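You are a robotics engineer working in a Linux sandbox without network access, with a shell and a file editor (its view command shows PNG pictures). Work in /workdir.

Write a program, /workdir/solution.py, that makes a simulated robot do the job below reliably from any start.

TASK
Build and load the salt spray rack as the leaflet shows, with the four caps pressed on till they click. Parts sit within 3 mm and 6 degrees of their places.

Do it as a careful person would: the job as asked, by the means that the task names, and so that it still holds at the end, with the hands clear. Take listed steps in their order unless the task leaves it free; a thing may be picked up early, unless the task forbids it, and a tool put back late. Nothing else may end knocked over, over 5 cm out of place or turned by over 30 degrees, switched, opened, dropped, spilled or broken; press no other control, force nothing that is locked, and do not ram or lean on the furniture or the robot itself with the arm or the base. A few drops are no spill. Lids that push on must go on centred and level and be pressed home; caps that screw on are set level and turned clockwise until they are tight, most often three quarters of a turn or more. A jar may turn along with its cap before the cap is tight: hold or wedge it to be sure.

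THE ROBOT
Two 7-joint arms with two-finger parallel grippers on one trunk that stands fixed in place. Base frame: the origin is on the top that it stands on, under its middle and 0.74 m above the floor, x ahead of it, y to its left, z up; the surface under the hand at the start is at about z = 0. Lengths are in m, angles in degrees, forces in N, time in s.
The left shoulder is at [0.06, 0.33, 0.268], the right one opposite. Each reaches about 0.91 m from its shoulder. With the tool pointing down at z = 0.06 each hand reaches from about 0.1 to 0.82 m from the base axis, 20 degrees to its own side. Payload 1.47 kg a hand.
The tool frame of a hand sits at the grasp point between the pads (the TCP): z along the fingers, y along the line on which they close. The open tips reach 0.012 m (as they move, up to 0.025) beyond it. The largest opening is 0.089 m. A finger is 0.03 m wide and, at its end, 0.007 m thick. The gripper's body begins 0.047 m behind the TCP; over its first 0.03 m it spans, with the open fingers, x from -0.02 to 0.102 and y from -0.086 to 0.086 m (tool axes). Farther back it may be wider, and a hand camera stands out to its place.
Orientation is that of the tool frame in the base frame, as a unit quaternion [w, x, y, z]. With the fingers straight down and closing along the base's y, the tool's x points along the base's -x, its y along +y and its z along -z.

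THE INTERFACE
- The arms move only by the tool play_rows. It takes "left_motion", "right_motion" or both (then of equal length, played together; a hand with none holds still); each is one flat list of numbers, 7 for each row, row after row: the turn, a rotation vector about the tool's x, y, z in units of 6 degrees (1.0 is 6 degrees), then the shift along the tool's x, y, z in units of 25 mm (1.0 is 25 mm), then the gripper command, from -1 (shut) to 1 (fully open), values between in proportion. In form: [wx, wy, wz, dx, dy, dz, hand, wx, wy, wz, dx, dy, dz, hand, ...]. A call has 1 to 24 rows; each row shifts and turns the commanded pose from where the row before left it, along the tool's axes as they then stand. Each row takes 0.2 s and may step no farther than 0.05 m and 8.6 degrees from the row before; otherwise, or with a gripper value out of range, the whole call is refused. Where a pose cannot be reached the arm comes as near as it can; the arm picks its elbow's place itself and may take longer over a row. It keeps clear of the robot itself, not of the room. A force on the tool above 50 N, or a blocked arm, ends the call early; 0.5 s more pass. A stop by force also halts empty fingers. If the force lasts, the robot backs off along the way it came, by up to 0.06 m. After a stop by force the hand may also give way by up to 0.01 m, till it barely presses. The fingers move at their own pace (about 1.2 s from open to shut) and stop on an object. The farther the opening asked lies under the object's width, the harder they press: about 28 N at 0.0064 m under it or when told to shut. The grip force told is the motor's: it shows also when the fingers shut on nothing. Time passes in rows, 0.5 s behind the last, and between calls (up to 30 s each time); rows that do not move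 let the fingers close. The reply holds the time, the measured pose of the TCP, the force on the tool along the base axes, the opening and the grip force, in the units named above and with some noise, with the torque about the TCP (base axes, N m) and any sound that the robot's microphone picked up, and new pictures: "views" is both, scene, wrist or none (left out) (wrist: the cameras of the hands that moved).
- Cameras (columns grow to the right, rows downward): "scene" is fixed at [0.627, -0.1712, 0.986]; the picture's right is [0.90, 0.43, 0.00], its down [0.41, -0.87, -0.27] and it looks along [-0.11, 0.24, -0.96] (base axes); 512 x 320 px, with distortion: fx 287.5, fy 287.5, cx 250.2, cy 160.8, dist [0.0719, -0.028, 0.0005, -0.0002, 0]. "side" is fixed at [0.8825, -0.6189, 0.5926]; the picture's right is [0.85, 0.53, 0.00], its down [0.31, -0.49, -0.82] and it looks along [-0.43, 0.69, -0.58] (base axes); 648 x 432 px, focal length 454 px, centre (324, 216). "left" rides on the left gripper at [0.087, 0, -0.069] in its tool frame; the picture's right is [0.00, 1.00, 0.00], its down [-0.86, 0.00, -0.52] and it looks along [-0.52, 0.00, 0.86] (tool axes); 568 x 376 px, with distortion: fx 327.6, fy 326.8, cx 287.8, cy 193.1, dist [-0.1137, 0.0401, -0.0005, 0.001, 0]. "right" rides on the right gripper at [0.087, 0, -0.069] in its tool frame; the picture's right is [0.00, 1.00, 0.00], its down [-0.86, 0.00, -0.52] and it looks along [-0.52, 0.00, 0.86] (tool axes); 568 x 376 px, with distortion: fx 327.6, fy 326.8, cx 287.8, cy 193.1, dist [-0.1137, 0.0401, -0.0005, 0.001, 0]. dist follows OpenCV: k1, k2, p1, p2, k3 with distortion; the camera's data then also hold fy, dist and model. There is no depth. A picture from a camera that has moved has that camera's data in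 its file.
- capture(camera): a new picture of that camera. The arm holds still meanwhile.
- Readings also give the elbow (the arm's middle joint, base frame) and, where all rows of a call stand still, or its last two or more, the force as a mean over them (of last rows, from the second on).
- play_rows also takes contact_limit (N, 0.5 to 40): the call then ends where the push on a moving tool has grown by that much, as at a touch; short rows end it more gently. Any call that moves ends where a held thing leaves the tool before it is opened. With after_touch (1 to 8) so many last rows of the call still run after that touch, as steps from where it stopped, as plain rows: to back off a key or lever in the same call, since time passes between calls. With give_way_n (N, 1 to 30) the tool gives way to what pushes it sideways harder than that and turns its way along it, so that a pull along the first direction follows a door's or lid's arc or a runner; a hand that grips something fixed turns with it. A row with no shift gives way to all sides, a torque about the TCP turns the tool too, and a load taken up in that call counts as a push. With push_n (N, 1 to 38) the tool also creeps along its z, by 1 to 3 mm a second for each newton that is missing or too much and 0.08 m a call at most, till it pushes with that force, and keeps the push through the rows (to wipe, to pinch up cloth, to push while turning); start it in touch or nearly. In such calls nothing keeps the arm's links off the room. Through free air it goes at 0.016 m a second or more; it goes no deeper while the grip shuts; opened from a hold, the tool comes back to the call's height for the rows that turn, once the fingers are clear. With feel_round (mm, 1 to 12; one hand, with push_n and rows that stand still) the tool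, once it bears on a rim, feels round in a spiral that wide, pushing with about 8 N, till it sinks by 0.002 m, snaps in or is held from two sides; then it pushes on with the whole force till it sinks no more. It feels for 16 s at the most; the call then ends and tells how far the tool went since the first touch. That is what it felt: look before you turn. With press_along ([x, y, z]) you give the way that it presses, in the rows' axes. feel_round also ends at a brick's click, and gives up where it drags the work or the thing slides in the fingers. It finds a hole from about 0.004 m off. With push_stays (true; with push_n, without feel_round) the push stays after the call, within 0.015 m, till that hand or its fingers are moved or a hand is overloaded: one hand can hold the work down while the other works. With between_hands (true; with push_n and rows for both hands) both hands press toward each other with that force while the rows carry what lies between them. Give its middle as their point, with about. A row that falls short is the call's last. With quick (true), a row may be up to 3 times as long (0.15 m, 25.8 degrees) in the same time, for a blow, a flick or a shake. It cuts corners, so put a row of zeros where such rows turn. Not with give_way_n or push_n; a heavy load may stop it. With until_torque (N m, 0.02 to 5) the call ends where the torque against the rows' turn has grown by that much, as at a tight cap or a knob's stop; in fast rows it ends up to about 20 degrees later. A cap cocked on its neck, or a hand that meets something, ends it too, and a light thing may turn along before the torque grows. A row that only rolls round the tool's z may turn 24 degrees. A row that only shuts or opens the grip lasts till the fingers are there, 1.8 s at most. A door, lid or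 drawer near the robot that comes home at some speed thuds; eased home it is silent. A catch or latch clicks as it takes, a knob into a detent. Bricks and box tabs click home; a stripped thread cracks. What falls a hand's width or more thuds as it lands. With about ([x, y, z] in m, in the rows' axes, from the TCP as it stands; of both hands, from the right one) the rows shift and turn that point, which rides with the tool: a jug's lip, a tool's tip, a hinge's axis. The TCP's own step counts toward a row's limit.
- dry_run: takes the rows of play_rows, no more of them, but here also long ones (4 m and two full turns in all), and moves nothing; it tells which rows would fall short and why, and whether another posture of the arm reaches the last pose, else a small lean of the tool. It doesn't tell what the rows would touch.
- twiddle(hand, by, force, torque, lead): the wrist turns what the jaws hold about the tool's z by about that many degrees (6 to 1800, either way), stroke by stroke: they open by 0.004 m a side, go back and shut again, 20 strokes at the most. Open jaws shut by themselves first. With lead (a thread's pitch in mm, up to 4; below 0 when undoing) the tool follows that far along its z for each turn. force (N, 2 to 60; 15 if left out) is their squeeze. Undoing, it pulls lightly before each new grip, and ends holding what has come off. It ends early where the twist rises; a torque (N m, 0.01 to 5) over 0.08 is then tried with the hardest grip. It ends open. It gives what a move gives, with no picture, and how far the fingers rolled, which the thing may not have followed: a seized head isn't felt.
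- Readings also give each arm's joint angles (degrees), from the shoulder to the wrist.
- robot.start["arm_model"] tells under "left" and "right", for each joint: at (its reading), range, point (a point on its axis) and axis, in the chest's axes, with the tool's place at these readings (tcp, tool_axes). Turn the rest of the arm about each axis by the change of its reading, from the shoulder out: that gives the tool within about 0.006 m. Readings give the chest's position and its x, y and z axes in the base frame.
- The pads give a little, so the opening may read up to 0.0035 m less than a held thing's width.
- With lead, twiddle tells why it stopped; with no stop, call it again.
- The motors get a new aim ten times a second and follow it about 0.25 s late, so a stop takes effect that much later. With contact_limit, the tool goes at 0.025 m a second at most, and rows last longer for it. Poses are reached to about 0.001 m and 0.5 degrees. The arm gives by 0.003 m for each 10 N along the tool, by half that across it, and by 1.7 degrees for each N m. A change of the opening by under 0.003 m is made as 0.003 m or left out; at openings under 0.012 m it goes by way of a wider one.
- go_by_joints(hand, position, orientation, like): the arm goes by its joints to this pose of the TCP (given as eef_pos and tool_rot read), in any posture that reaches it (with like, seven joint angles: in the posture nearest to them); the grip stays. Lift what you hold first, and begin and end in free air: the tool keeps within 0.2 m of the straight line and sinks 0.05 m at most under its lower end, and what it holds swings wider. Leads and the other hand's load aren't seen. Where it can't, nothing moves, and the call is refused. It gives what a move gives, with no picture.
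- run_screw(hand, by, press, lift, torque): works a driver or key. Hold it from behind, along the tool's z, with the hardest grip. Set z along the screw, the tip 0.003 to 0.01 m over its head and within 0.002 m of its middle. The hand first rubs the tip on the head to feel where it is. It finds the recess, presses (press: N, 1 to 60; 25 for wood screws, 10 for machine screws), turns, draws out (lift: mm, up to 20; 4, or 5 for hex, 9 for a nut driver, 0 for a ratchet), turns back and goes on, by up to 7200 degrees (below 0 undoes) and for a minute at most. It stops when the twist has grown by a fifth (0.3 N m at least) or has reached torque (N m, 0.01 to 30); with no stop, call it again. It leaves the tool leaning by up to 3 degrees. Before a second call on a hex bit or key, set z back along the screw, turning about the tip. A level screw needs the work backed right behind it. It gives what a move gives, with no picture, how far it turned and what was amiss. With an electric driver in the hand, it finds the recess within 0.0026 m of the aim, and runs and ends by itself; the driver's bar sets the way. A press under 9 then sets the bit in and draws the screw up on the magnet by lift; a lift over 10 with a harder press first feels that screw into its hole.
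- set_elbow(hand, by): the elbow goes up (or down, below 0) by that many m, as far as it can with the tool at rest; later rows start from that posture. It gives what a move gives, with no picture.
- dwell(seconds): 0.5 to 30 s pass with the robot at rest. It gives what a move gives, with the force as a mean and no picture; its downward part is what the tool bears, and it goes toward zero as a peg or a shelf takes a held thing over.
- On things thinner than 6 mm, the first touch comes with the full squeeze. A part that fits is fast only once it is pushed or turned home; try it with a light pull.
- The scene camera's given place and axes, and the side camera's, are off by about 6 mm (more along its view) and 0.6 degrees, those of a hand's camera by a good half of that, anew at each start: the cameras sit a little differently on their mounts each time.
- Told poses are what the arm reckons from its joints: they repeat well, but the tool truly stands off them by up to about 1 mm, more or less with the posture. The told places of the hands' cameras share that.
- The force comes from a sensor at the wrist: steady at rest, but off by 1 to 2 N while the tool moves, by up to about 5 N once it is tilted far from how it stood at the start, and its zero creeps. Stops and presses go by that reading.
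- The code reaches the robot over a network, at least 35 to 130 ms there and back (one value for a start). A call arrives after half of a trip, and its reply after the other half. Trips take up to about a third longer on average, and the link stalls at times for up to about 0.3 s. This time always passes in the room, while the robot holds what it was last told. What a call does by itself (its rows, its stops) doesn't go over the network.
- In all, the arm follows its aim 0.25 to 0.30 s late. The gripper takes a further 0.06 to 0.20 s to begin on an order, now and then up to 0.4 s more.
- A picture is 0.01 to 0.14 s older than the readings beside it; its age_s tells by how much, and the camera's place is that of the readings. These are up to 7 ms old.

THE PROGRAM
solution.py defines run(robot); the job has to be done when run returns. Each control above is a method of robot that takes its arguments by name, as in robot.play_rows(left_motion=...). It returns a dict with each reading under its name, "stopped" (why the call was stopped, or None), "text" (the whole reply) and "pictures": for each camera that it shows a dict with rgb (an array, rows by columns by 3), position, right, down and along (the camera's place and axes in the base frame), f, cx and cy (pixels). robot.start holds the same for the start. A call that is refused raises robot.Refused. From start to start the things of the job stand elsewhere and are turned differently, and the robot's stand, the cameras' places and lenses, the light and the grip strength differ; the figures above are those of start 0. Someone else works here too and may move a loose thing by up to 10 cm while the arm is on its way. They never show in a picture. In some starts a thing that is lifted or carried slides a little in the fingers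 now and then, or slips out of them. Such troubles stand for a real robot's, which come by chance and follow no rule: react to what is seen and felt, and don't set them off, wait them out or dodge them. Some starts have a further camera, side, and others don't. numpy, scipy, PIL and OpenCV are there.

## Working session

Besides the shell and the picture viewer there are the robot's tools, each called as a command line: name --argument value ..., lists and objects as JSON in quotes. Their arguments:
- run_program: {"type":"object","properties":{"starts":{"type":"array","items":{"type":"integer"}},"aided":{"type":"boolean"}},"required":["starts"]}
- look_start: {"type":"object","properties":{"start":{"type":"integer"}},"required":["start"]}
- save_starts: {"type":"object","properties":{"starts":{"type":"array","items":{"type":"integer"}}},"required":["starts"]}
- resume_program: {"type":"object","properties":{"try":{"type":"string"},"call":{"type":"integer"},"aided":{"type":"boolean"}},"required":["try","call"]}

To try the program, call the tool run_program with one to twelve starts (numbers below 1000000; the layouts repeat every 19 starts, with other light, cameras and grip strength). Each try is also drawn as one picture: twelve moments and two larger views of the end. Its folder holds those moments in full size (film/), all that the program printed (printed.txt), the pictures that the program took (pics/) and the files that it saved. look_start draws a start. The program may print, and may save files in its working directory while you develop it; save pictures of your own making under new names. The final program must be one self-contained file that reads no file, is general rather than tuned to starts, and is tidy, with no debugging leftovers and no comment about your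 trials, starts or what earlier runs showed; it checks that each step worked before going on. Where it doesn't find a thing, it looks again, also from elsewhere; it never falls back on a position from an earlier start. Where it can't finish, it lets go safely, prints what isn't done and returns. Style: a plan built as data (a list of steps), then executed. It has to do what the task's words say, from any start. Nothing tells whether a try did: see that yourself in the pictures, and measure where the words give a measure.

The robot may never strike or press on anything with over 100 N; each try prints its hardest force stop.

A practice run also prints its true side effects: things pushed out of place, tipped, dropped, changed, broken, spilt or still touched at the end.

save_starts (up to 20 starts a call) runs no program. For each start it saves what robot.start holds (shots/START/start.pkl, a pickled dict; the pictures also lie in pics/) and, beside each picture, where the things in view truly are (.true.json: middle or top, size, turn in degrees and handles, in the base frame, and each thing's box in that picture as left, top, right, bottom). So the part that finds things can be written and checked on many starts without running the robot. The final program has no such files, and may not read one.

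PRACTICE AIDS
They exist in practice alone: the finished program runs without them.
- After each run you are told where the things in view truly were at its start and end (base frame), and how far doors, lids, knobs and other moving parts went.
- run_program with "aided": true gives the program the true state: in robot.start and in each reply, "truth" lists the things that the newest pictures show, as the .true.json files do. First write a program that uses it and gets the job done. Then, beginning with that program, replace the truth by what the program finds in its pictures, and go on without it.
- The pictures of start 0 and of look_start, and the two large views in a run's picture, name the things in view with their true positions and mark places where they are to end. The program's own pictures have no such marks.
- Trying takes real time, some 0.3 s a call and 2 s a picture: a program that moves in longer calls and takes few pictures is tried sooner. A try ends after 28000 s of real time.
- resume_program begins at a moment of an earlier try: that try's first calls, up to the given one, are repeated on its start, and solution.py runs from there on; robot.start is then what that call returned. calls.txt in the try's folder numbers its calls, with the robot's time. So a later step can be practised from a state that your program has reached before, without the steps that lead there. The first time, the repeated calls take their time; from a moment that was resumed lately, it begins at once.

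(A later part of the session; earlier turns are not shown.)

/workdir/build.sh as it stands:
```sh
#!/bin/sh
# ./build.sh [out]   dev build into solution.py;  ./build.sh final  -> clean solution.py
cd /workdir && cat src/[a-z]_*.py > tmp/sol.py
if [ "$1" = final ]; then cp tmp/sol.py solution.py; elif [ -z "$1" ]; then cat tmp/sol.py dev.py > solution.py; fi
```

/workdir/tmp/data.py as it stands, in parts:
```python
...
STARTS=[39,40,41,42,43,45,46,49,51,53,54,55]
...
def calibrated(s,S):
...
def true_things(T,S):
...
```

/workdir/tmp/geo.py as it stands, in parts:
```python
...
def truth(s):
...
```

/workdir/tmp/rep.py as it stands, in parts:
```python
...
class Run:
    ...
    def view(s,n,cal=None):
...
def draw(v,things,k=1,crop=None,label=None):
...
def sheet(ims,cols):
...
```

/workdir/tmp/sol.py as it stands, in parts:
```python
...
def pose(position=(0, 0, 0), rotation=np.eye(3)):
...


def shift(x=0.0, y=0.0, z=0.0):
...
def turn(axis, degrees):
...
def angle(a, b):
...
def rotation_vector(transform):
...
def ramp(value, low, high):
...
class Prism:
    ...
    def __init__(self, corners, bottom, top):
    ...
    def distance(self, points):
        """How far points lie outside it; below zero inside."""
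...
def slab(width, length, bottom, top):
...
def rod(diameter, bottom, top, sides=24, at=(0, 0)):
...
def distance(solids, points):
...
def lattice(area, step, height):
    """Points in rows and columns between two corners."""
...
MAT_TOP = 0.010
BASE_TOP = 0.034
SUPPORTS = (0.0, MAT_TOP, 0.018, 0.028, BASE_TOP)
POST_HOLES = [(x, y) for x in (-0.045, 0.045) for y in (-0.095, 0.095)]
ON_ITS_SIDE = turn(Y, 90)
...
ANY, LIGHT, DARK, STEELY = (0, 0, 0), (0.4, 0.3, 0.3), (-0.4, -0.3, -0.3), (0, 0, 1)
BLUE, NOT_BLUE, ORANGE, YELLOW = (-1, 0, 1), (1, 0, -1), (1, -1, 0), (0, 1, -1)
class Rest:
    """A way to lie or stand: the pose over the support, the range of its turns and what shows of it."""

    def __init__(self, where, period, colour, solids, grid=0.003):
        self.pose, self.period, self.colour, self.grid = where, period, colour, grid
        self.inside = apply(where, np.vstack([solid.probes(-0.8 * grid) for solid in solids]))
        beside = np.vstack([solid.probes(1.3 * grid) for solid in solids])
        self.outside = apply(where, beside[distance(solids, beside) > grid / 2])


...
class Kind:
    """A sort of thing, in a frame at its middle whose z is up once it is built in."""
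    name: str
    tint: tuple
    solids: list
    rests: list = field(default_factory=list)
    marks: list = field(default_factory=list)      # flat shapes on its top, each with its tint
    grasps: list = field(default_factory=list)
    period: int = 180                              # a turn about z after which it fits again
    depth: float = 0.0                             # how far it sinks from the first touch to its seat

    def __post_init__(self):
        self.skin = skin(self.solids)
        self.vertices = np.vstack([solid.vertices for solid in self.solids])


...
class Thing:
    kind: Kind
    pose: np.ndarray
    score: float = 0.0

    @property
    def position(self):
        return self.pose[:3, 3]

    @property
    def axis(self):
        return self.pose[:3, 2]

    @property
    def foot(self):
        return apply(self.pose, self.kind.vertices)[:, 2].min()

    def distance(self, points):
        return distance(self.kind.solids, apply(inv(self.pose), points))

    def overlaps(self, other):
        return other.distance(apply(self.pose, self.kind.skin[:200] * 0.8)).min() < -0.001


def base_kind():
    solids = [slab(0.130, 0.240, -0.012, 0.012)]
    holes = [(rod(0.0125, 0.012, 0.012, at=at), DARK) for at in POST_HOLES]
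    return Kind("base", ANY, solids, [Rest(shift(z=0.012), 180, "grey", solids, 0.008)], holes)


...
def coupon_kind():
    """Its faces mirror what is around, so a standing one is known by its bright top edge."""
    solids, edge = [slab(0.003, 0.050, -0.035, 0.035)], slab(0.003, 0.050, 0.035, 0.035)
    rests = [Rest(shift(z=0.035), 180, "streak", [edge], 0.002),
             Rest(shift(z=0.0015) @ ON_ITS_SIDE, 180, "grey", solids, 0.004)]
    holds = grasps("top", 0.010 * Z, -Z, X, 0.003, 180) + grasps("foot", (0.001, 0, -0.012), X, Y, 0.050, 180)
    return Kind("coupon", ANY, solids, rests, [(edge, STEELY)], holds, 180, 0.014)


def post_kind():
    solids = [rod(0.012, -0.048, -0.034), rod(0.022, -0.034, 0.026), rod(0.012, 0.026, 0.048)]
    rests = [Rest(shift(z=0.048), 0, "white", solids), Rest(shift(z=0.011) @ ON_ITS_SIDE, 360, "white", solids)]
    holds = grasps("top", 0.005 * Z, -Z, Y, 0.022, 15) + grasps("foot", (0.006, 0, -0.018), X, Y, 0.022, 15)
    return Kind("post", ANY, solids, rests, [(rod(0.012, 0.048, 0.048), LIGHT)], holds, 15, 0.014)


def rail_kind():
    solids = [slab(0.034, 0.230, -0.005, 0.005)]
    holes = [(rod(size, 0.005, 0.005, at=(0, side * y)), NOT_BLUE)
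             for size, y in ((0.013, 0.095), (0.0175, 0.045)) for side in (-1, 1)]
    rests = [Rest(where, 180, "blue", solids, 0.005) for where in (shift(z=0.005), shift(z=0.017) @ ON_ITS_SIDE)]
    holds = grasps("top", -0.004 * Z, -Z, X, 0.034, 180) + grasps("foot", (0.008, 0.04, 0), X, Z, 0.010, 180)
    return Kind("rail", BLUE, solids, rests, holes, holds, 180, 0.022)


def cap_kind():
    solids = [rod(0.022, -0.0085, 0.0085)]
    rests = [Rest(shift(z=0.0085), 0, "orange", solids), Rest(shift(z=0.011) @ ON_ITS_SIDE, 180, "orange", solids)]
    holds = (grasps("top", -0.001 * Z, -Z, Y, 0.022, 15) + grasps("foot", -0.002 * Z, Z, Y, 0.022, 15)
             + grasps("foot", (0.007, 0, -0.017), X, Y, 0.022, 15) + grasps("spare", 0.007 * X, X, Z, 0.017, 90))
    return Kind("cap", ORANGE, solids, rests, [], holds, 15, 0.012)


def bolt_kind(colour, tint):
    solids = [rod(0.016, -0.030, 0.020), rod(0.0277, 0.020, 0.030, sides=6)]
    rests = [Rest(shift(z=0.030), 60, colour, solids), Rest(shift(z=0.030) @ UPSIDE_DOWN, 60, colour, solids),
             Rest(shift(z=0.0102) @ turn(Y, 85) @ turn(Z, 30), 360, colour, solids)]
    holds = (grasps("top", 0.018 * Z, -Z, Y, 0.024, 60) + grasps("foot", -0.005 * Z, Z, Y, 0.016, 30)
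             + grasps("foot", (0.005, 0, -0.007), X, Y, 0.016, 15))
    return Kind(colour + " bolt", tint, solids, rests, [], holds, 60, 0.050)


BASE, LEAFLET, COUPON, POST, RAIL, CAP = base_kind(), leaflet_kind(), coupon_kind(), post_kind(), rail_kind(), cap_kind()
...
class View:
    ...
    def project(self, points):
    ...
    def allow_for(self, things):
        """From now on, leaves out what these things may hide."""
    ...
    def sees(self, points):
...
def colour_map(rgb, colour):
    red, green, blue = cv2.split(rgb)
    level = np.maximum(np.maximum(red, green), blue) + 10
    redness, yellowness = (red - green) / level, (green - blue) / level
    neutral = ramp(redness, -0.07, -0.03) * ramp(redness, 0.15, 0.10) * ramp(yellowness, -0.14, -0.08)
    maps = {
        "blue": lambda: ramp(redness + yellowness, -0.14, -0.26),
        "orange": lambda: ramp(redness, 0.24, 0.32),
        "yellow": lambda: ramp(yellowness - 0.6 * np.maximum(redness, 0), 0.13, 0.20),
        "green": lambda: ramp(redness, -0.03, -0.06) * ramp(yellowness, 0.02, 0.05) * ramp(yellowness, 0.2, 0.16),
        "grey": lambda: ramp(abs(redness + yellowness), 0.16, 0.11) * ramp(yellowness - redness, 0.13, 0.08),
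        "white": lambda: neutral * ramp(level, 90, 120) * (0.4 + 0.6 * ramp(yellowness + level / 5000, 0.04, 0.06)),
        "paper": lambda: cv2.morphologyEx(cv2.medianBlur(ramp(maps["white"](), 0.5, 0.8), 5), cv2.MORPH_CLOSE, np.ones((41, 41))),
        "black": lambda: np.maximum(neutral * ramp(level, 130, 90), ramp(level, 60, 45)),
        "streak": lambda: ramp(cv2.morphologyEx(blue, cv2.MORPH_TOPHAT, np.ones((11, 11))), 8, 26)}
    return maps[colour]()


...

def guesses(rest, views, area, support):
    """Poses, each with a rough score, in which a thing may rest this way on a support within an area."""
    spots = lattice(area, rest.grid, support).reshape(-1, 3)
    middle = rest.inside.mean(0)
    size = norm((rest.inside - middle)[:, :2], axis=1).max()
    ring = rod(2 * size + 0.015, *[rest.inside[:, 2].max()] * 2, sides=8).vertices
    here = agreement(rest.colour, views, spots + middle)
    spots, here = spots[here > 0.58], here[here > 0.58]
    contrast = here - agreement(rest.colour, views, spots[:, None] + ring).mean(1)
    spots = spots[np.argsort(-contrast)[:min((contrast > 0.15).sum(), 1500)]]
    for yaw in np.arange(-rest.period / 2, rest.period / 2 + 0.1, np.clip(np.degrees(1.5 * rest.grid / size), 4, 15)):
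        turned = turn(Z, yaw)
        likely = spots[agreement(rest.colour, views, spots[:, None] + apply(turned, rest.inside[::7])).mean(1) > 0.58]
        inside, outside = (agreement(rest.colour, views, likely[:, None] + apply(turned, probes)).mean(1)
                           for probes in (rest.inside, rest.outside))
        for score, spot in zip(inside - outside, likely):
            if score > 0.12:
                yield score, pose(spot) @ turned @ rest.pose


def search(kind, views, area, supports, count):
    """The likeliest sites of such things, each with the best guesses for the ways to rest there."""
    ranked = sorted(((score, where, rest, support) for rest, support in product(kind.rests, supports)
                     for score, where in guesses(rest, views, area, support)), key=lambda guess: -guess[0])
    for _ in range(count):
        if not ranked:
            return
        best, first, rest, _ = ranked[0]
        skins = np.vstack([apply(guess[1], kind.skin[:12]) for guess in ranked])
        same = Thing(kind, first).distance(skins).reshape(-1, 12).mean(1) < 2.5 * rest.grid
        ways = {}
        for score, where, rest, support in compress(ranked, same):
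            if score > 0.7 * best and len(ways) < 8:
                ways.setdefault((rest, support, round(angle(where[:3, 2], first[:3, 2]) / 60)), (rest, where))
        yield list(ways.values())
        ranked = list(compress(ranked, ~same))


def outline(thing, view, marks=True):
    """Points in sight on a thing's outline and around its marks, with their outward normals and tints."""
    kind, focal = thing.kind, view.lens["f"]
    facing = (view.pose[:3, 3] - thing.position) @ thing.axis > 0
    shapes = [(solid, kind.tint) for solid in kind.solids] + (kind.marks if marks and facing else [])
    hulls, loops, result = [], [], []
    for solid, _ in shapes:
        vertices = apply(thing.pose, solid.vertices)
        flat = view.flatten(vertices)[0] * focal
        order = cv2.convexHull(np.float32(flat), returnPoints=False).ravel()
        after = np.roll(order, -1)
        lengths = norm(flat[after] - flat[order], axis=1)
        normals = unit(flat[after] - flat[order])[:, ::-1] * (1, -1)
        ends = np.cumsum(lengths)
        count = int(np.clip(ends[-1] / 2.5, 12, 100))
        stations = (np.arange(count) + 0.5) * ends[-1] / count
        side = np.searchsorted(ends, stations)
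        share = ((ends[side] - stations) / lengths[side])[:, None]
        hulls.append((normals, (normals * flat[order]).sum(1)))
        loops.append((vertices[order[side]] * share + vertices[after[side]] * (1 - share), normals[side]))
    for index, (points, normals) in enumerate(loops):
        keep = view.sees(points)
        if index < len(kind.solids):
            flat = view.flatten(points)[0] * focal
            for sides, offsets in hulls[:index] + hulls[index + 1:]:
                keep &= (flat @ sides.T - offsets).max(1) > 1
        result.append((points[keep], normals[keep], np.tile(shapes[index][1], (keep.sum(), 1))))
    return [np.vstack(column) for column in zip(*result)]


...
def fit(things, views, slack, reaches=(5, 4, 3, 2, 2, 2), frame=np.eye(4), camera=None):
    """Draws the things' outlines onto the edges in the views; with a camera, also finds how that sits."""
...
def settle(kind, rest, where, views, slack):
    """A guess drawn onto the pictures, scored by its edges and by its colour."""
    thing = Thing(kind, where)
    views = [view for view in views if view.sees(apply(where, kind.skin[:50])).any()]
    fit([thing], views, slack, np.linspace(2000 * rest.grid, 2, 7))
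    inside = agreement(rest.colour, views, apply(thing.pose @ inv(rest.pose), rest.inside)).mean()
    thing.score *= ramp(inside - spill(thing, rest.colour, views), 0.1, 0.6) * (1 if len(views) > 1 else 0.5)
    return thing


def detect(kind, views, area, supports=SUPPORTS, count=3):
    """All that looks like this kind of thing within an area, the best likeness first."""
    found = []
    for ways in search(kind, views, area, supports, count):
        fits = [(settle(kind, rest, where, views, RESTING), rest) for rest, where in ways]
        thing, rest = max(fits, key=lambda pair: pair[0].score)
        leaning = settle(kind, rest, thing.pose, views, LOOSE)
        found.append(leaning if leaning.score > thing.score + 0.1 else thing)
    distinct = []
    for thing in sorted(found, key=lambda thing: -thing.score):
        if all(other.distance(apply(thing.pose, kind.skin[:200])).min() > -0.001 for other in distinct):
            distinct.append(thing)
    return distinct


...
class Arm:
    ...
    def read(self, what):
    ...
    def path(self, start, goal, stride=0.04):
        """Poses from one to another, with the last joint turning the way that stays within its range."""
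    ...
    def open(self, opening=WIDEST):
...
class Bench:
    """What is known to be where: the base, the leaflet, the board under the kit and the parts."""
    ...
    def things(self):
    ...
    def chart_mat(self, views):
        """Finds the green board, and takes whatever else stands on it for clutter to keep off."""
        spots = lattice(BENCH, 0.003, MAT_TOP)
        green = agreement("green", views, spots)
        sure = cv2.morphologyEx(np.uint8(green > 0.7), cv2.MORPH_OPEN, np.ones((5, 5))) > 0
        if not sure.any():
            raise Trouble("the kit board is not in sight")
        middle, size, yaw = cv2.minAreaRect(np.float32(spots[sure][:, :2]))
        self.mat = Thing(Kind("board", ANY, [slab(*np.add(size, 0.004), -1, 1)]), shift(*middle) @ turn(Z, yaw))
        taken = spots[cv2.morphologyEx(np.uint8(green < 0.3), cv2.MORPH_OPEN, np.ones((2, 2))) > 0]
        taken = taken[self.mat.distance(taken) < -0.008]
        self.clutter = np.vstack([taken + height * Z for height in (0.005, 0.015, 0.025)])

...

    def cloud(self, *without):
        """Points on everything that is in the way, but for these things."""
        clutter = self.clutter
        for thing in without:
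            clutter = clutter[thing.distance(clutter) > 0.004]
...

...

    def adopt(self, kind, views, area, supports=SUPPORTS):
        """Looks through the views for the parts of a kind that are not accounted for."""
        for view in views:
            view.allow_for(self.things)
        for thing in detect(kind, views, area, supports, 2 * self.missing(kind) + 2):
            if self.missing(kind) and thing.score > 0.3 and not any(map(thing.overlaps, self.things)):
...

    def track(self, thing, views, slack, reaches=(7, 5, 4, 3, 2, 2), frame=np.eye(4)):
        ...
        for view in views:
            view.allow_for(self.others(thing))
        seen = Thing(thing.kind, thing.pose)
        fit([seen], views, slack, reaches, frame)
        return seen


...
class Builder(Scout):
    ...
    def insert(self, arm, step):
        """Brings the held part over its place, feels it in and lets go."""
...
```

View /workdir/tmp/v.png

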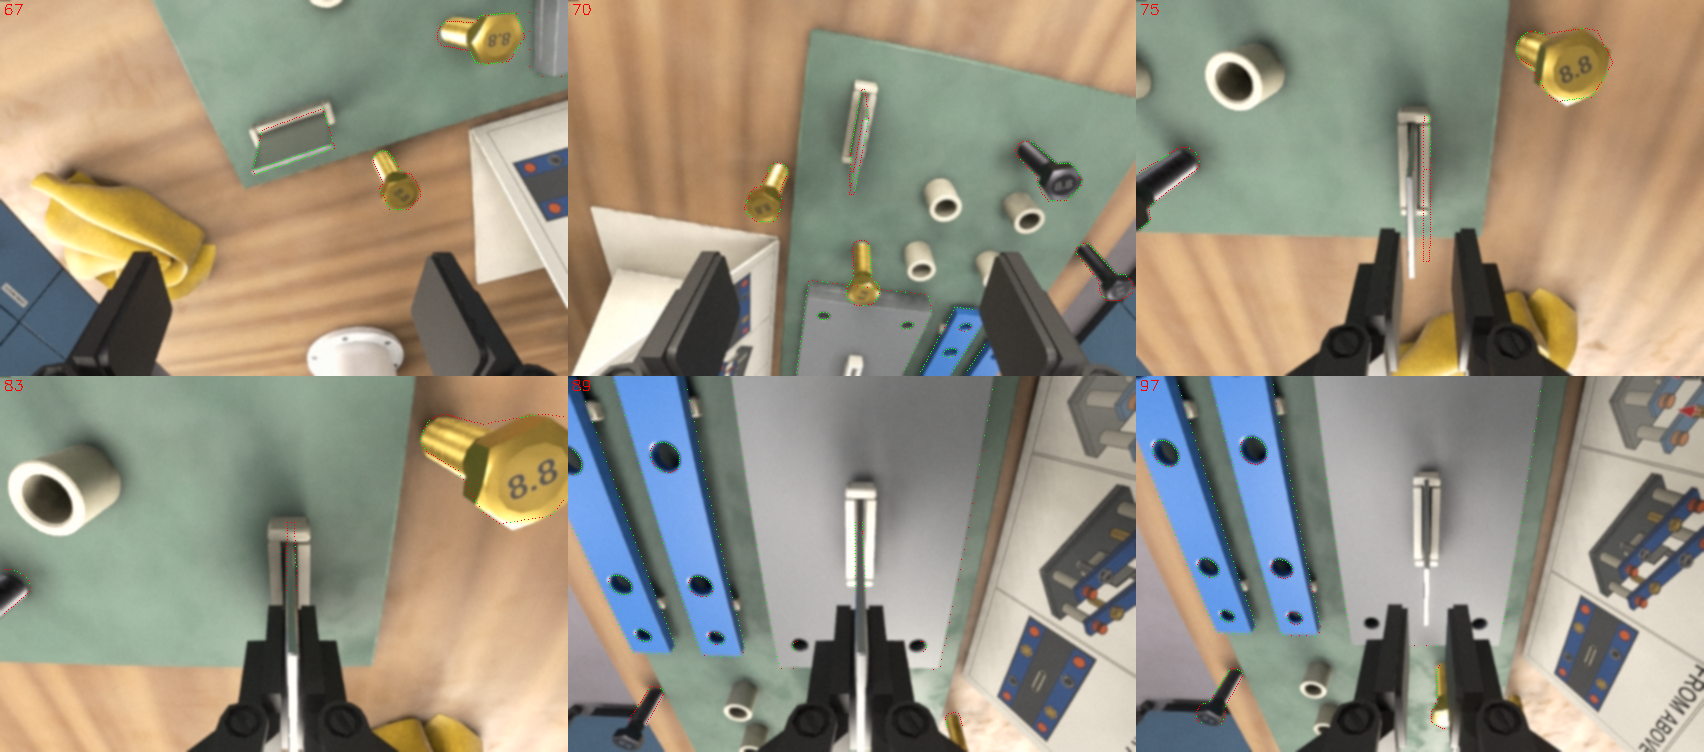

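```bash
cd /workdir && cat > tmp/t7.py <<'EOF'
from rep import *
R=Run('008_start57'); out=[]
for n in (122,153,183,214,253,284):
    v=R.view(n); base=v.things[0]
    v.allow_for(v.things[1:]+[v.held])
    seen=S.Thing(base.kind,base.pose); S.fit([seen],[v],(2,2,.4,.2,.2,1),(7,5,4,3,2,2))
    print(n,base.position*1e3,seen.position*1e3,np.degrees(S.rotation_vector(seen.pose)),seen.score)
    out.append(draw(v,[seen],1))
sheet(out,3)
EOF
cd tmp && OMP_NUM_THREADS=1 python3 t7.py
```

```text
122 [439.7  -0.8  23.2] [438.9   0.1  23.2] [0.1 0.  0. ] 0.9179300754718416
153 [438.9   0.1  23.2] [439.7   0.   23.2] [-0.  -0.   0.1] 0.7615475730724148
183 [439.8   0.   23.2] [438.    0.   23.3] [0.  0.  0.1] 0.9013160762286611
214 [438.    0.   23.3] [437.   -1.7  23.5] [0.1 0.  0.1] 0.7054182935131638
253 [437.   -1.7  23.5] [440.   -1.7  23.5] [0.1 0.  0.2] 0.8921793237492708
284 [440.   -1.7  23.5] [440.   -1.7  23.5] [0.1 0.  0.2] 0.0
```

View /workdir/tmp/v.png

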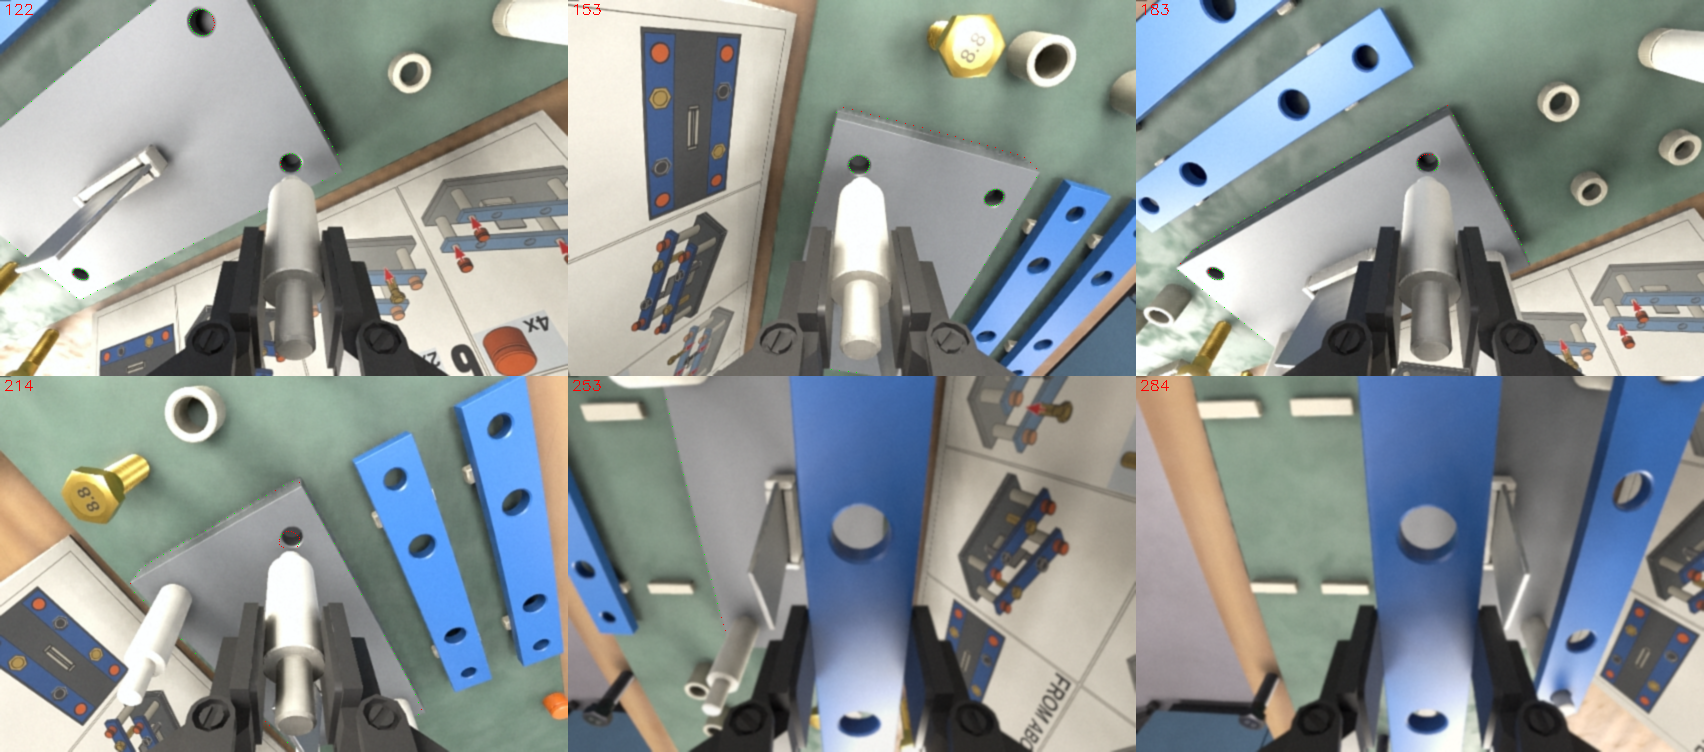

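```bash
cd /workdir && for d in runs/007_* runs/008*; do echo $d $(stat -c '%y' $d/solution.py | cut -c12-19) $(stat -c '%y' $d/film.png | cut -c12-19) $(tail -1 $d/calls.txt); done; nproc; free -g; df -h /workdir | tail -1; du -sh runs/008_start57; cat runs/008_start57/printed.txt | cut -c1-600; sed -n 1,12p runs/008_start57/calls.txt
```

```text
runs/007_start39 23:04:22 00:00:00 93 134.3 s play_rows
runs/007_start40 23:04:53 00:00:00 87 128.6 s play_rows
runs/007_start41 23:03:38 00:00:00 81 116.4 s play_rows
runs/007_start42 23:04:52 00:00:00 87 133.8 s play_rows
runs/007_start43 23:04:49 00:00:00 87 131.8 s play_rows
runs/007_start45 23:03:41 00:00:00 93 135.8 s play_rows
runs/007_start46 23:04:19 00:00:00 87 131.0 s play_rows
runs/007_start49 23:04:20 00:00:00 93 135.2 s play_rows
runs/007_start51 23:03:41 00:00:00 87 131.8 s play_rows
runs/007_start53 23:04:19 00:00:00 81 119.5 s play_rows
runs/007_start54 23:03:42 00:00:00 81 121.9 s play_rows
runs/007_start55 23:04:53 00:00:00 93 136.8 s play_rows
runs/008_start57 00:36:20 00:00:00 560 708.8 s play_rows
2
               total        used        free      shared  buff/cache   available
Mem:               3           0           3           0           0           3
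Swap:              0           0           0
/dev/vda        252G  1.8G   80G   3% /
37M	runs/008_start57
Not done (the base is not where it was): far rail onto its posts; near right cap pressed on; near left cap pressed on; far right cap pressed on; far left cap pressed on; black bolt into the near rail; yellow bolt into the near rail; yellow bolt into the far rail; black bolt into the far rail
calls 560 pics 104 t 708.8 real 1205 ['284:the base is not where it was', '314:the base is not where it was', '344:the base is not where it was', '374:the base is not where it was', '401:the base is not where it was', '431:the base is not where it was', '461:the base is not where it was', '491:the base is not where it was', '521:the base is not where it was', '551:the base is not where it was']
1 0.1 s dry_run
2 5.5 s play_rows
3 7.2 s play_rows
4 7.3 s dry_run
5 12.7 s play_rows
6 13.7 s play_rows
7 13.8 s capture
8 13.9 s dry_run
9 16.4 s play_rows
10 16.4 s capture
11 16.6 s dry_run
12 20.6 s play_rows
```

```bash
cd /workdir && cat tmp/t3.py tmp/t5.py; python3 - <<'EOF'
import sys; sys.path.insert(0,'tmp')
from geo import *
for t in truth(0): print(t['name'],t['centre'],t.get('size'),t.get('turn'))
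EOF
```

```text
from data import *
import sol as S,time
np.set_printoptions(precision=1,suppress=True,linewidth=200)
def fmt(t,TT):
    c=[u for u in TT if u.kind is t.kind]; u=min(c,key=lambda u:np.linalg.norm(u.position-t.position)); d=(t.position-u.position)*1e3
    tilt=S.angle(t.axis,S.Z); ok=np.linalg.norm(d)<4 and (abs(tilt-u.t['tilt'])<10 or t.kind is S.CAP and abs(180-tilt-u.t['tilt'])<10)
    return f"{t.score:.2f}" if ok else f"[X{t.score:.2f} {(t.position*1e3).round()} t{tilt:.0f}]" if t.score>.35 else 'x'
for s in [int(a) for a in sys.argv[1:]] or STARTS:
    V,T,O,cams=calibrated(s,S); TT=true_things(T,S)
    sv=[v for v in V if v.tag=='survey']; t0=time.time()
    known=[S.Thing(k,S.pose(O+p)) for k,p in((S.BASE,(0,0,.022)),(S.RAIL,(.113,0,.023)),(S.RAIL,(.175,0,.023)))]
    for v in sv: v.allow_for(known)
    L=S.detect(S.LEAFLET,sv,((.1,-.3),(.45,.3)),(0,),3)
    print(s,'leaf',((L[0].position-O)*1e3).round(),np.degrees(np.arctan2(L[0].pose[1,0],L[0].pose[0,0])).round(1),S.angle(L[0].axis,S.Z).round(1),round(L[0].score,2),end=' ')
    known+=L[:1]
    for k,n in((S.POST,4),(S.CAP,4),(S.YELLOW_BOLT,2),(S.BLACK_BOLT,2),(S.COUPON,1)):
        for v in sv: v.allow_for(known)
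        F=S.detect(k,sv,((.15,-.55),(.8,.5)),(0,.01),2*n+1)
        print('|',k.name[:3],*[fmt(t,TT) for t in F[:n+1]],end=' ')
        known+=[t for t in F[:n] if t.score>.4]
    print('%.0fs'%(time.time()-t0))
from data import *
import sol as S,time
np.set_printoptions(precision=1,suppress=True,linewidth=200)
for s in [int(a) for a in sys.argv[1:]] or STARTS:
    V,T,O,cams=calibrated(s,S); TT=true_things(T,S); t0=time.time(); o=[]
    known=[S.Thing(S.BASE,S.pose(O+[0,0,.022]))]
    for u in TT:
        vs=[v for v in V if v.tag==u.t['name']+str(u.t['centre'])]
        if not vs: continue
        for v in vs: v.allow_for(known+[w for w in TT if w is not u and w.t['tilt']==0 and w.kind is not S.RAIL])
        F=S.detect(u.kind,vs,(u.position[:2]-.03,u.position[:2]+.03),count=2)
        if not F: o.append(u.kind.name[:3]+' NONE'); continue
        t=F[0]; o.append(f"{u.kind.name[:3]}{(t.position-u.position)*1e3}{t.score:.2f}"+(f" t{S.angle(t.axis,S.Z):.0f}/{u.t['tilt']}" if u.t['tilt'] or S.angle(t.axis,S.Z)>2 else ''))
    print(s,*o,'%.0fs'%(time.time()-t0))
steel coupon [0.395, 0.3, 0.045] [0.05, 0.003, 0.07] None
rack post [0.405, -0.18, 0.058] [0.022, 0.022, 0.096] None
rack post [0.405, -0.245, 0.058] [0.022, 0.022, 0.096] None
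rack post [0.475, -0.18, 0.058] [0.022, 0.022, 0.096] None
rack post [0.475, -0.245, 0.058] [0.022, 0.022, 0.096] None
hanging rail [0.553, 0.0, 0.023] [0.23, 0.034, 0.01] None
yellow zinc specimen bolt [0.421, 0.175, 0.04] [0.024, 0.028, 0.06] None
black oxide specimen bolt [0.656, 0.204, 0.03] [0.024, 0.028, 0.06] None
hanging rail [0.615, 0.0, 0.023] [0.23, 0.034, 0.01] None
yellow zinc specimen bolt [0.335, 0.24, 0.03] [0.024, 0.028, 0.06] None
black oxide specimen bolt [0.535, 0.302, 0.04] [0.024, 0.028, 0.06] None
post cap [0.675, -0.273, 0.009] [0.022, 0.022, 0.017] None
post cap [0.627, -0.214, 0.019] [0.022, 0.022, 0.017] None
post cap [0.431, -0.318, 0.019] [0.022, 0.022, 0.017] None
post cap [0.504, -0.306, 0.019] [0.022, 0.022, 0.017] None
salt spray rack leaflet [0.241, -0.044, 0.133] [0.42, 0.193, 0.265] None
```

```bash
cd /workdir && python3 - <<'EOF'
import re
def sub(f,a,b,n=1):
    s=open(f).read(); assert s.count(a)>=1,(f,a); assert n!=1 or s.count(a)==1,(f,a,s.count(a)); open(f,'w').write(s.replace(a,b))
B='src/b_parts.py'; C='src/c_vision.py'; E='src/e_bench.py'; F='src/f_job.py'; G='src/g_build.py'
sub(B,"SUPPORTS = (0.0, MAT_TOP, 0.018, 0.028, BASE_TOP)\n","")
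sub(B,"BASE_TOP = 0.034\n","")
sub(B,'''    def __init__(self, where, period, colour, solids, grid=0.003):
        self.pose, self.period, self.colour, self.grid = where, period, colour, grid
''','''    def __init__(self, where, period, colour, solids, grid=0.003, holder=None):
        self.pose, self.period, self.colour, self.grid, self.holder = where, period, colour, grid, holder
''')
sub(B,'''    depth: float = 0.0                             # how far it sinks from the first touch to its seat
''','''    depth: float = 0.0                             # how far it sinks from the first touch to its seat
    socket: object = None                          # the kind of what takes it, in the same frame
''')
sub(B,'''    score: float = 0.0

''','''    score: float = 0.0
    holder: Kind = None

''')
sub(B,'''    solids = [slab(0.130, 0.240, -0.012, 0.012)]
    holes = [(rod(0.0125, 0.012, 0.012, at=at), DARK) for at in POST_HOLES]
    return Kind("base", ANY, solids, [Rest(shift(z=0.012), 180, "grey", solids, 0.008)], holes)
''','''    plate, slot = slab(0.130, 0.240, -0.012, 0.012), slab(0.016, 0.062, 0.012, 0.026)
    marks = [(rod(0.0125, 0.012, 0.012, at=at), DARK) for at in POST_HOLES]
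    return Kind("base", ANY, [plate, slot], [Rest(shift(z=0.012), 180, "grey", [plate], 0.008)], marks)
''')
sub(B,'''    """Its faces mirror what is around, so a standing one is known by its bright top edge."""
    solids, edge = [slab(0.003, 0.050, -0.035, 0.035)], slab(0.003, 0.050, 0.035, 0.035)
    rests = [Rest(shift(z=0.035), 180, "streak", [edge], 0.002),
''','''    """Its faces mirror what is around, so a standing one is best told by its holder, a slot like the base's."""
    solids, edge = [slab(0.003, 0.050, -0.035, 0.035)], slab(0.003, 0.050, 0.035, 0.035)
    slot = Kind("slot", LIGHT, [slab(0.016, 0.062, -0.035, -0.021)])
    rests = [Rest(shift(z=0.035), 180, "white", slot.solids, holder=slot),
''')
sub(B,"holds, 180, 0.014)","holds, 180, 0.014, slot)")
sub(B,'''    return Kind("post", ANY, solids, rests, [(rod(0.012, 0.048, 0.048), LIGHT)], holds, 15, 0.014)
''','''    hole = Kind("hole", DARK, [rod(0.0125, -0.034, -0.034)])
    return Kind("post", ANY, solids, rests, [(rod(0.012, 0.048, 0.048), LIGHT)], holds, 15, 0.014, hole)
''')
sub(B,'''    rests = [Rest(where, 180, "blue", solids, 0.005) for where in (shift(z=0.005), shift(z=0.017) @ ON_ITS_SIDE)]
''','''    rests = [Rest(where, 180, "blue", solids, 0.005) for where in (shift(z=0.013), shift(z=0.005), shift(z=0.017) @ ON_ITS_SIDE)]
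''')
sub(B,'''    return Kind("rail", BLUE, solids, rests, holes, holds, 180, 0.022)
''','''    ends = [(0, -0.095), (0, 0.095)]
    posts = Kind("posts", ANY, [rod(*size, at=at) for at in ends for size in ((0.022, -0.065, -0.005), (0.012, -0.005, 0.017))],
                 marks=[(rod(0.012, 0.017, 0.017, at=at), LIGHT) for at in ends])
    return Kind("rail", BLUE, solids, rests, holes, holds, 180, 0.022, posts)
''')
sub(B,'''    return Kind("cap", ORANGE, solids, rests, [], holds, 15, 0.012)
''','''    peg = Kind("peg", NOT_BLUE, [rod(0.012, -0.0085, 0.0035)], marks=[(rod(0.012, 0.0035, 0.0035), LIGHT)])
    return Kind("cap", ORANGE, solids, rests, [], holds, 15, 0.012, peg)
''')
sub(B,'''    return Kind(colour + " bolt", tint, solids, rests, [], holds, 60, 0.050)
''','''    hole = Kind("hole", NOT_BLUE, [rod(0.0175, 0.020, 0.020)])
    return Kind(colour + " bolt", tint, solids, rests, [], holds, 60, 0.050, hole)
''')
sub(C,''',
        "streak": lambda: ramp(cv2.morphologyEx(blue, cv2.MORPH_TOPHAT, np.ones((11, 11))), 8, 26)}''','}')
sub(C,'''def guesses(rest, views, area, support):
    """Poses, each with a rough score, in which a thing may rest this way on a support within an area."""
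    spots = lattice(area, rest.grid, support).reshape(-1, 3)
''','''def guesses(rest, views, spots):
    """Poses, each with a rough score, in which a thing may rest this way on one of the spots."""
''')
sub(C,'''def search(kind, views, area, supports, count):
    """The likeliest sites of such things, each with the best guesses for the ways to rest there."""
    ranked = sorted(((score, where, rest, support) for rest, support in product(kind.rests, supports)
                     for score, where in guesses(rest, views, area, support)), key=lambda guess: -guess[0])
''','''def search(kind, views, ground, count):
    """The likeliest sites of such things, each with the best guesses for the ways to rest there."""
    ranked = sorted(((score, where, rest) for rest in kind.rests
                     for score, where in guesses(rest, views, ground(rest.grid))), key=lambda guess: -guess[0])
''')
sub(C,"best, first, rest, _ = ranked[0]","best, first, rest = ranked[0]")
sub(C,'''        for score, where, rest, support in compress(ranked, same):
            if score > 0.7 * best and len(ways) < 8:
                ways.setdefault((rest, support, round(angle(where[:3, 2], first[:3, 2]) / 60)), (rest, where))
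''','''        for score, where, rest in compress(ranked, same):
            if score > 0.7 * best and len(ways) < 8:
                ways.setdefault((rest, round(where[2, 3], 3), round(angle(where[:3, 2], first[:3, 2]) / 60)), (rest, where))
''')
sub(C,"    kind, focal = thing.kind, view.lens[\"f\"]","    kind, focal = thing.holder or thing.kind, view.lens[\"f\"]")
sub(C,"    thing = Thing(kind, where)\n    views =","    thing = Thing(kind, where, holder=rest.holder)\n    views =")
sub(C,'''(1 if len(views) > 1 else 0.5)
''','''(1 if len(views) > 1 else 0.5)
    if rest.holder:
        itself = Thing(kind, thing.pose)
        fit([itself], views, (1, 0.5, 0.5, 0.5, 1.5, 1), (3, 2, 2))
        thing.score = min(thing.score, itself.score)
''')
sub(C,"def detect(kind, views, area, supports=SUPPORTS, count=3):\n    \"\"\"All that looks like this kind of thing within an area, the best likeness first.\"\"\"",
 "def detect(kind, views, ground, count):\n    \"\"\"All that looks like this kind of thing on some ground, the best likeness first.\"\"\"")
sub(C,"search(kind, views, area, supports, count):\n        fits","search(kind, views, ground, count):\n        fits")
# bench
sub(E,'''        """Finds the green board, and takes whatever else stands on it for clutter to keep off."""''','''        """Finds the green board, and takes whatever unknown stands on it for clutter to keep off."""
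        for view in views:
            view.allow_for(self.things)''')
sub(E,'''    def cloud(self, *without):''','''    def ground(self, area):
        """For a spacing, gives the spots within an area on which a thing may rest."""
        def spots_at(spacing):
            spots = lattice(area, spacing, 0).reshape(-1, 3)
            edge = self.mat.distance(spots)
            levels = [spots[edge > -0.01], spots[edge < 0.01] + MAT_TOP * Z]
            for thing in self.things:
                if thing.kind in (BASE, RAIL):
                    top = spots + (thing.position[2] + thing.kind.solids[0].top) * Z
                    levels.append(top[thing.distance(top) < 0.005])
            return np.vstack(levels)
        return spots_at

    def carry_rack(self, motion):
        for thing in (self.base, *self.built.values()):
            thing.pose = motion @ thing.pose

    def cloud(self, *without):''')
sub(E,"def adopt(self, kind, views, area, supports=SUPPORTS):","def adopt(self, kind, views, area):")
sub(E,"detect(kind, views, area, supports, 2 *","detect(kind, views, self.ground(area), 2 *")
sub(E,"seen = Thing(thing.kind, thing.pose)\n","seen = Thing(thing.kind, thing.pose, holder=thing.holder)\n")
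EOF
cat > tmp/t3.py <<'EOF'
from data import *
import sol as S,time
np.set_printoptions(precision=1,suppress=True,linewidth=200)
def fmt(t,TT):
    c=[u for u in TT if u.kind is t.kind]; u=min(c,key=lambda u:np.linalg.norm(u.position-t.position)); d=(t.position-u.position)*1e3
    tilt=S.angle(t.axis,S.Z); ok=np.linalg.norm(d)<4 and (abs(tilt-u.t['tilt'])<10 or t.kind is S.CAP and abs(180-tilt-u.t['tilt'])<10)
    return f"{t.score:.2f}"+(f"{d}" if t.kind is S.COUPON else '') if ok else f"[X{t.score:.2f} {(t.position*1e3).round()} t{tilt:.0f}]" if t.score>.3 else 'x'
for s in [int(a) for a in sys.argv[1:]] or STARTS:
    V,T,O,cams=calibrated(s,S); TT=true_things(T,S)
    sv=[v for v in V if v.tag=='survey']; t0=time.time()
    b=S.Bench(); b.base=S.Thing(S.BASE,S.pose(O+(0,0,.022))); b.leaflet=S.Thing(S.LEAFLET,S.pose(O+(-.179,-.044,.133))@S.turn(S.Y,-29.5))
    b.chart_mat(sv); print(s,end=' ')
    for k,n in((S.RAIL,2),(S.POST,4),(S.CAP,4),(S.YELLOW_BOLT,2),(S.BLACK_BOLT,2),(S.COUPON,1)):
        for v in sv: v.allow_for(b.things)
        F=S.detect(k,sv,b.ground(S.BENCH),2*n+2)
        print('|',k.name[:3],*[fmt(t,TT) for t in F[:n+1]],end=' ')
        b.loose+=[t for t in F[:n] if t.score>.3]
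    print('%.0fs'%(time.time()-t0),flush=True)
EOF
./build.sh x; cd tmp; export OMP_NUM_THREADS=1; (python3 t3.py 39 40 41 42 43 45 > o1.txt &  python3 t3.py 46 49 51 53 54 55 > o2.txt; wait); cat o1.txt o2.txt
```

```text
39 | rai 0.76 0.70 x | pos 0.77 0.72 0.68 0.67 x | cap [X0.97 [ 679. -315.    8.] t0] 0.89 0.85 0.73 | yel 0.62 0.59 x | bla 0.93 0.64 [X0.32 [819. 470.  10.] t85] | cou [X0.59 [401.  35.  33.] t90] [X0.48 [ 400. -135.   33.] t90] 28s
40 | rai 0.77 0.76 x | pos 0.83 0.81 0.79 0.78 x | cap 0.93 0.88 0.77 0.60 | yel 0.49 0.30 x | bla 0.91 0.70 [X0.36 [819. 517.  10.] t85] | cou [X0.46 [399. -84.  33.] t90] [X0.32 [401.  86.  34.] t93] 28s
41 | rai 0.69 0.66 x | pos 0.68 0.65 0.63 0.59 x | cap 0.87 0.75 0.71 0.59 | yel 0.67 0.37 x | bla 0.63 0.49 [X0.35 [786. 475.  10.] t85] | cou x x 32s
42 | rai 0.81 0.77 x | pos 0.72 0.72 0.66 0.66 [X0.31 [265. 161.  10.] t90] | cap 0.93 0.92 0.88 0.84 | yel 0.41 0.38 x | bla 0.80 0.62 x | cou [X0.61 [400. -86.  33.] t90] x 33s
43 | rai 0.91 0.89 x | pos 0.84 0.84 0.83 0.83 x | cap 1.00 0.99 0.99 0.97 | yel 0.75 0.69 x | bla 0.95 0.81 [X0.30 [821. 418.  10.] t85] | cou [X0.46 [410.  -5.  33.] t90] [X0.39 [ 400. -185.   33.] t91] 30s
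45 | rai 0.69 0.65 x | pos 0.63 0.62 0.62 0.57 x | cap 0.94 0.82 0.74 0.71 | yel 0.53 0.50 x | bla 0.80 0.72 [X0.41 [ 182. -487.   30.] t180] | cou [X0.33 [400. -86.  33.] t91] 0.22[-2.9 -0.5  0.3] 30s
46 | rai 0.79 0.75 x | pos 0.80 0.79 0.77 0.72 x | cap 0.93 0.89 0.87 0.70 | yel 0.80 0.55 x | bla 0.83 0.78 x | cou [X0.43 [ 401. -135.   33.] t90] [X0.41 [412.  45.  33.] t90] 28s
49 | rai 0.91 0.88 x | pos 0.77 0.76 0.74 0.72 [X0.36 [290.  78.  11.] t90] | cap 0.95 0.94 0.87 0.87 | yel 0.66 0.43 x | bla 0.79 0.73 x | cou [X0.56 [400. -15.  33.] t90] [X0.48 [ 400. -185.   32.] t89] 33s
51 | rai 0.92 0.85 x | pos 0.85 0.82 0.82 0.82 x | cap 0.99 0.97 0.97 0.78 | yel 0.73 0.49 x | bla 0.80 0.80 x | cou [X0.59 [ 449. -185.   33.] t90] [X0.55 [449. -15.  33.] t89] 33s
53 | rai 0.85 0.80 x | pos 0.72 0.71 0.70 0.54 x | cap 0.99 0.95 0.94 0.89 | yel 0.64 0.48 [X0.34 [342. 491.  10.] t90] | bla 0.76 0.72 x | cou [X0.56 [351.  36.  33.] t90] [X0.51 [ 350. -135.   33.] t90] 34s
54 | rai 0.85 0.81 x | pos 0.85 0.85 0.81 0.80 x | cap 0.98 0.95 0.94 0.73 | yel 0.82 0.71 x | bla 0.88 0.84 [X0.35 [558. 544.  33.] t175] | cou 0.39[-1.7  0.9  0.7] x 30s
55 | rai 0.90 0.85 x | pos 0.84 0.80 0.79 0.78 x | cap 1.00 1.00 0.98 0.98 | yel 0.76 0.74 x | bla 0.86 0.72 x | cou [X0.44 [ 450. -235.   33.] t91] x 33s
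```

```bash
cd /workdir/tmp && cat > t8.py <<'EOF'
from data import *
import rep, sol as S
out=[]
for s in (39,41,51):
    V,T,O,cams=calibrated(s,S); TT=true_things(T,S); c=[t for t in TT if t.kind is S.COUPON][0]
    c.holder=S.COUPON.socket
    vs=[v for v in V if v.sees(c.position[None]-[0,0,.03])[0] and (v.tag=='survey' or 'coupon' in v.tag)]
    vs=sorted(vs,key=lambda v:v.tag=='survey')[:6]
    while len(vs)<6: vs.append(vs[0])
    for v in vs:
        v.n=v.tag[:6]; k=2 if v.tag!='survey' else 4
        out.append(rep.draw(v,[c],k,(c.position-[0,0,.015],280,280)))
sheet(out,6)
EOF
OMP_NUM_THREADS=1 python3 t8.py
```

```text
(no output)
```

View /workdir/tmp/v.png

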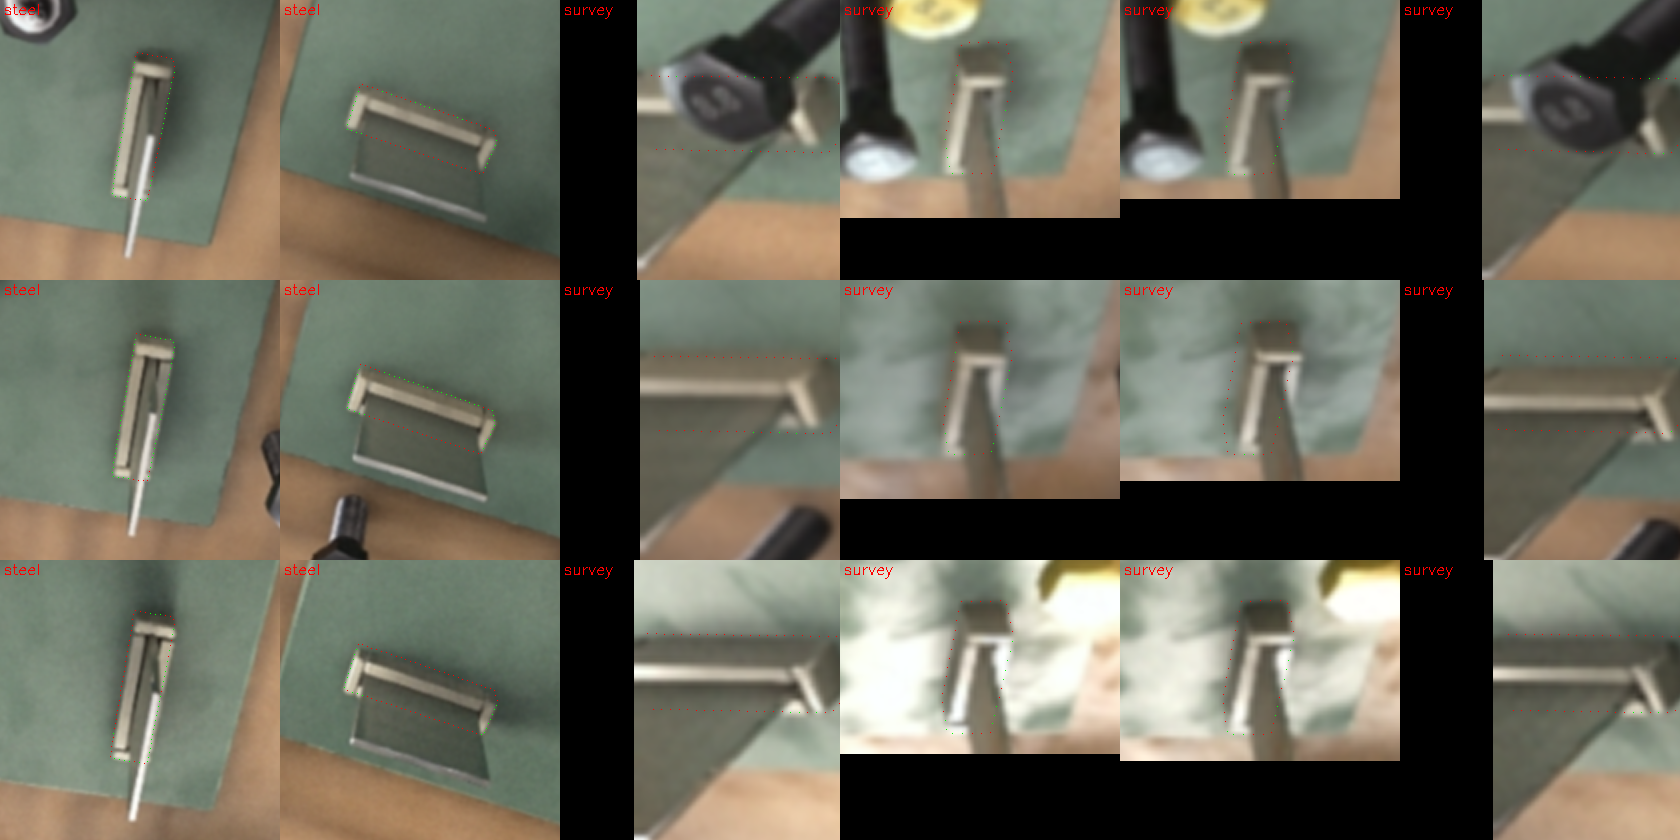

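```bash
cd /workdir/tmp && cat > t9.py <<'EOF'
from data import *
import rep, sol as S
def ort(v,c,res=1e-4,w=.036,h=.08):
    a,b=np.meshgrid(np.arange(-w/2,w/2,res),np.arange(-h/2,h/2,res)); P=np.array(c)+a[...,None]*S.X+b[...,None]*S.Y
    q=np.float32(v.project(P)); im=np.clip(cv2.remap(v.rgb,q,None,cv2.INTER_CUBIC),0,255).astype('u1')[:,:,::-1].copy()
    for x in (-8,-2,2,8):
        for y in (-31,-25.5,0,25.5,31): cv2.circle(im,(int((x*1e-3+w/2)/res),int((y*1e-3+h/2)/res)),2,(0,0,255),-1)
    return im
R=rep.Run('008_start57'); out=[]
out.append(ort(R.view(75),(.395,.3,.024))); out.append(ort(R.view(89),(.44,0,.048)));  out.append(ort(R.view(67),(.395,.3,.024))); out.append(ort(R.view(49),(.44,0,.048)))
V,T,O,cams=calibrated(41,S); out.append(ort([v for v in V if 'coupon' in v.tag][0],O+(-.045,.3,.024)))
sheet(out,5)
EOF
OMP_NUM_THREADS=1 python3 t9.py
```

```text
(no output)
```

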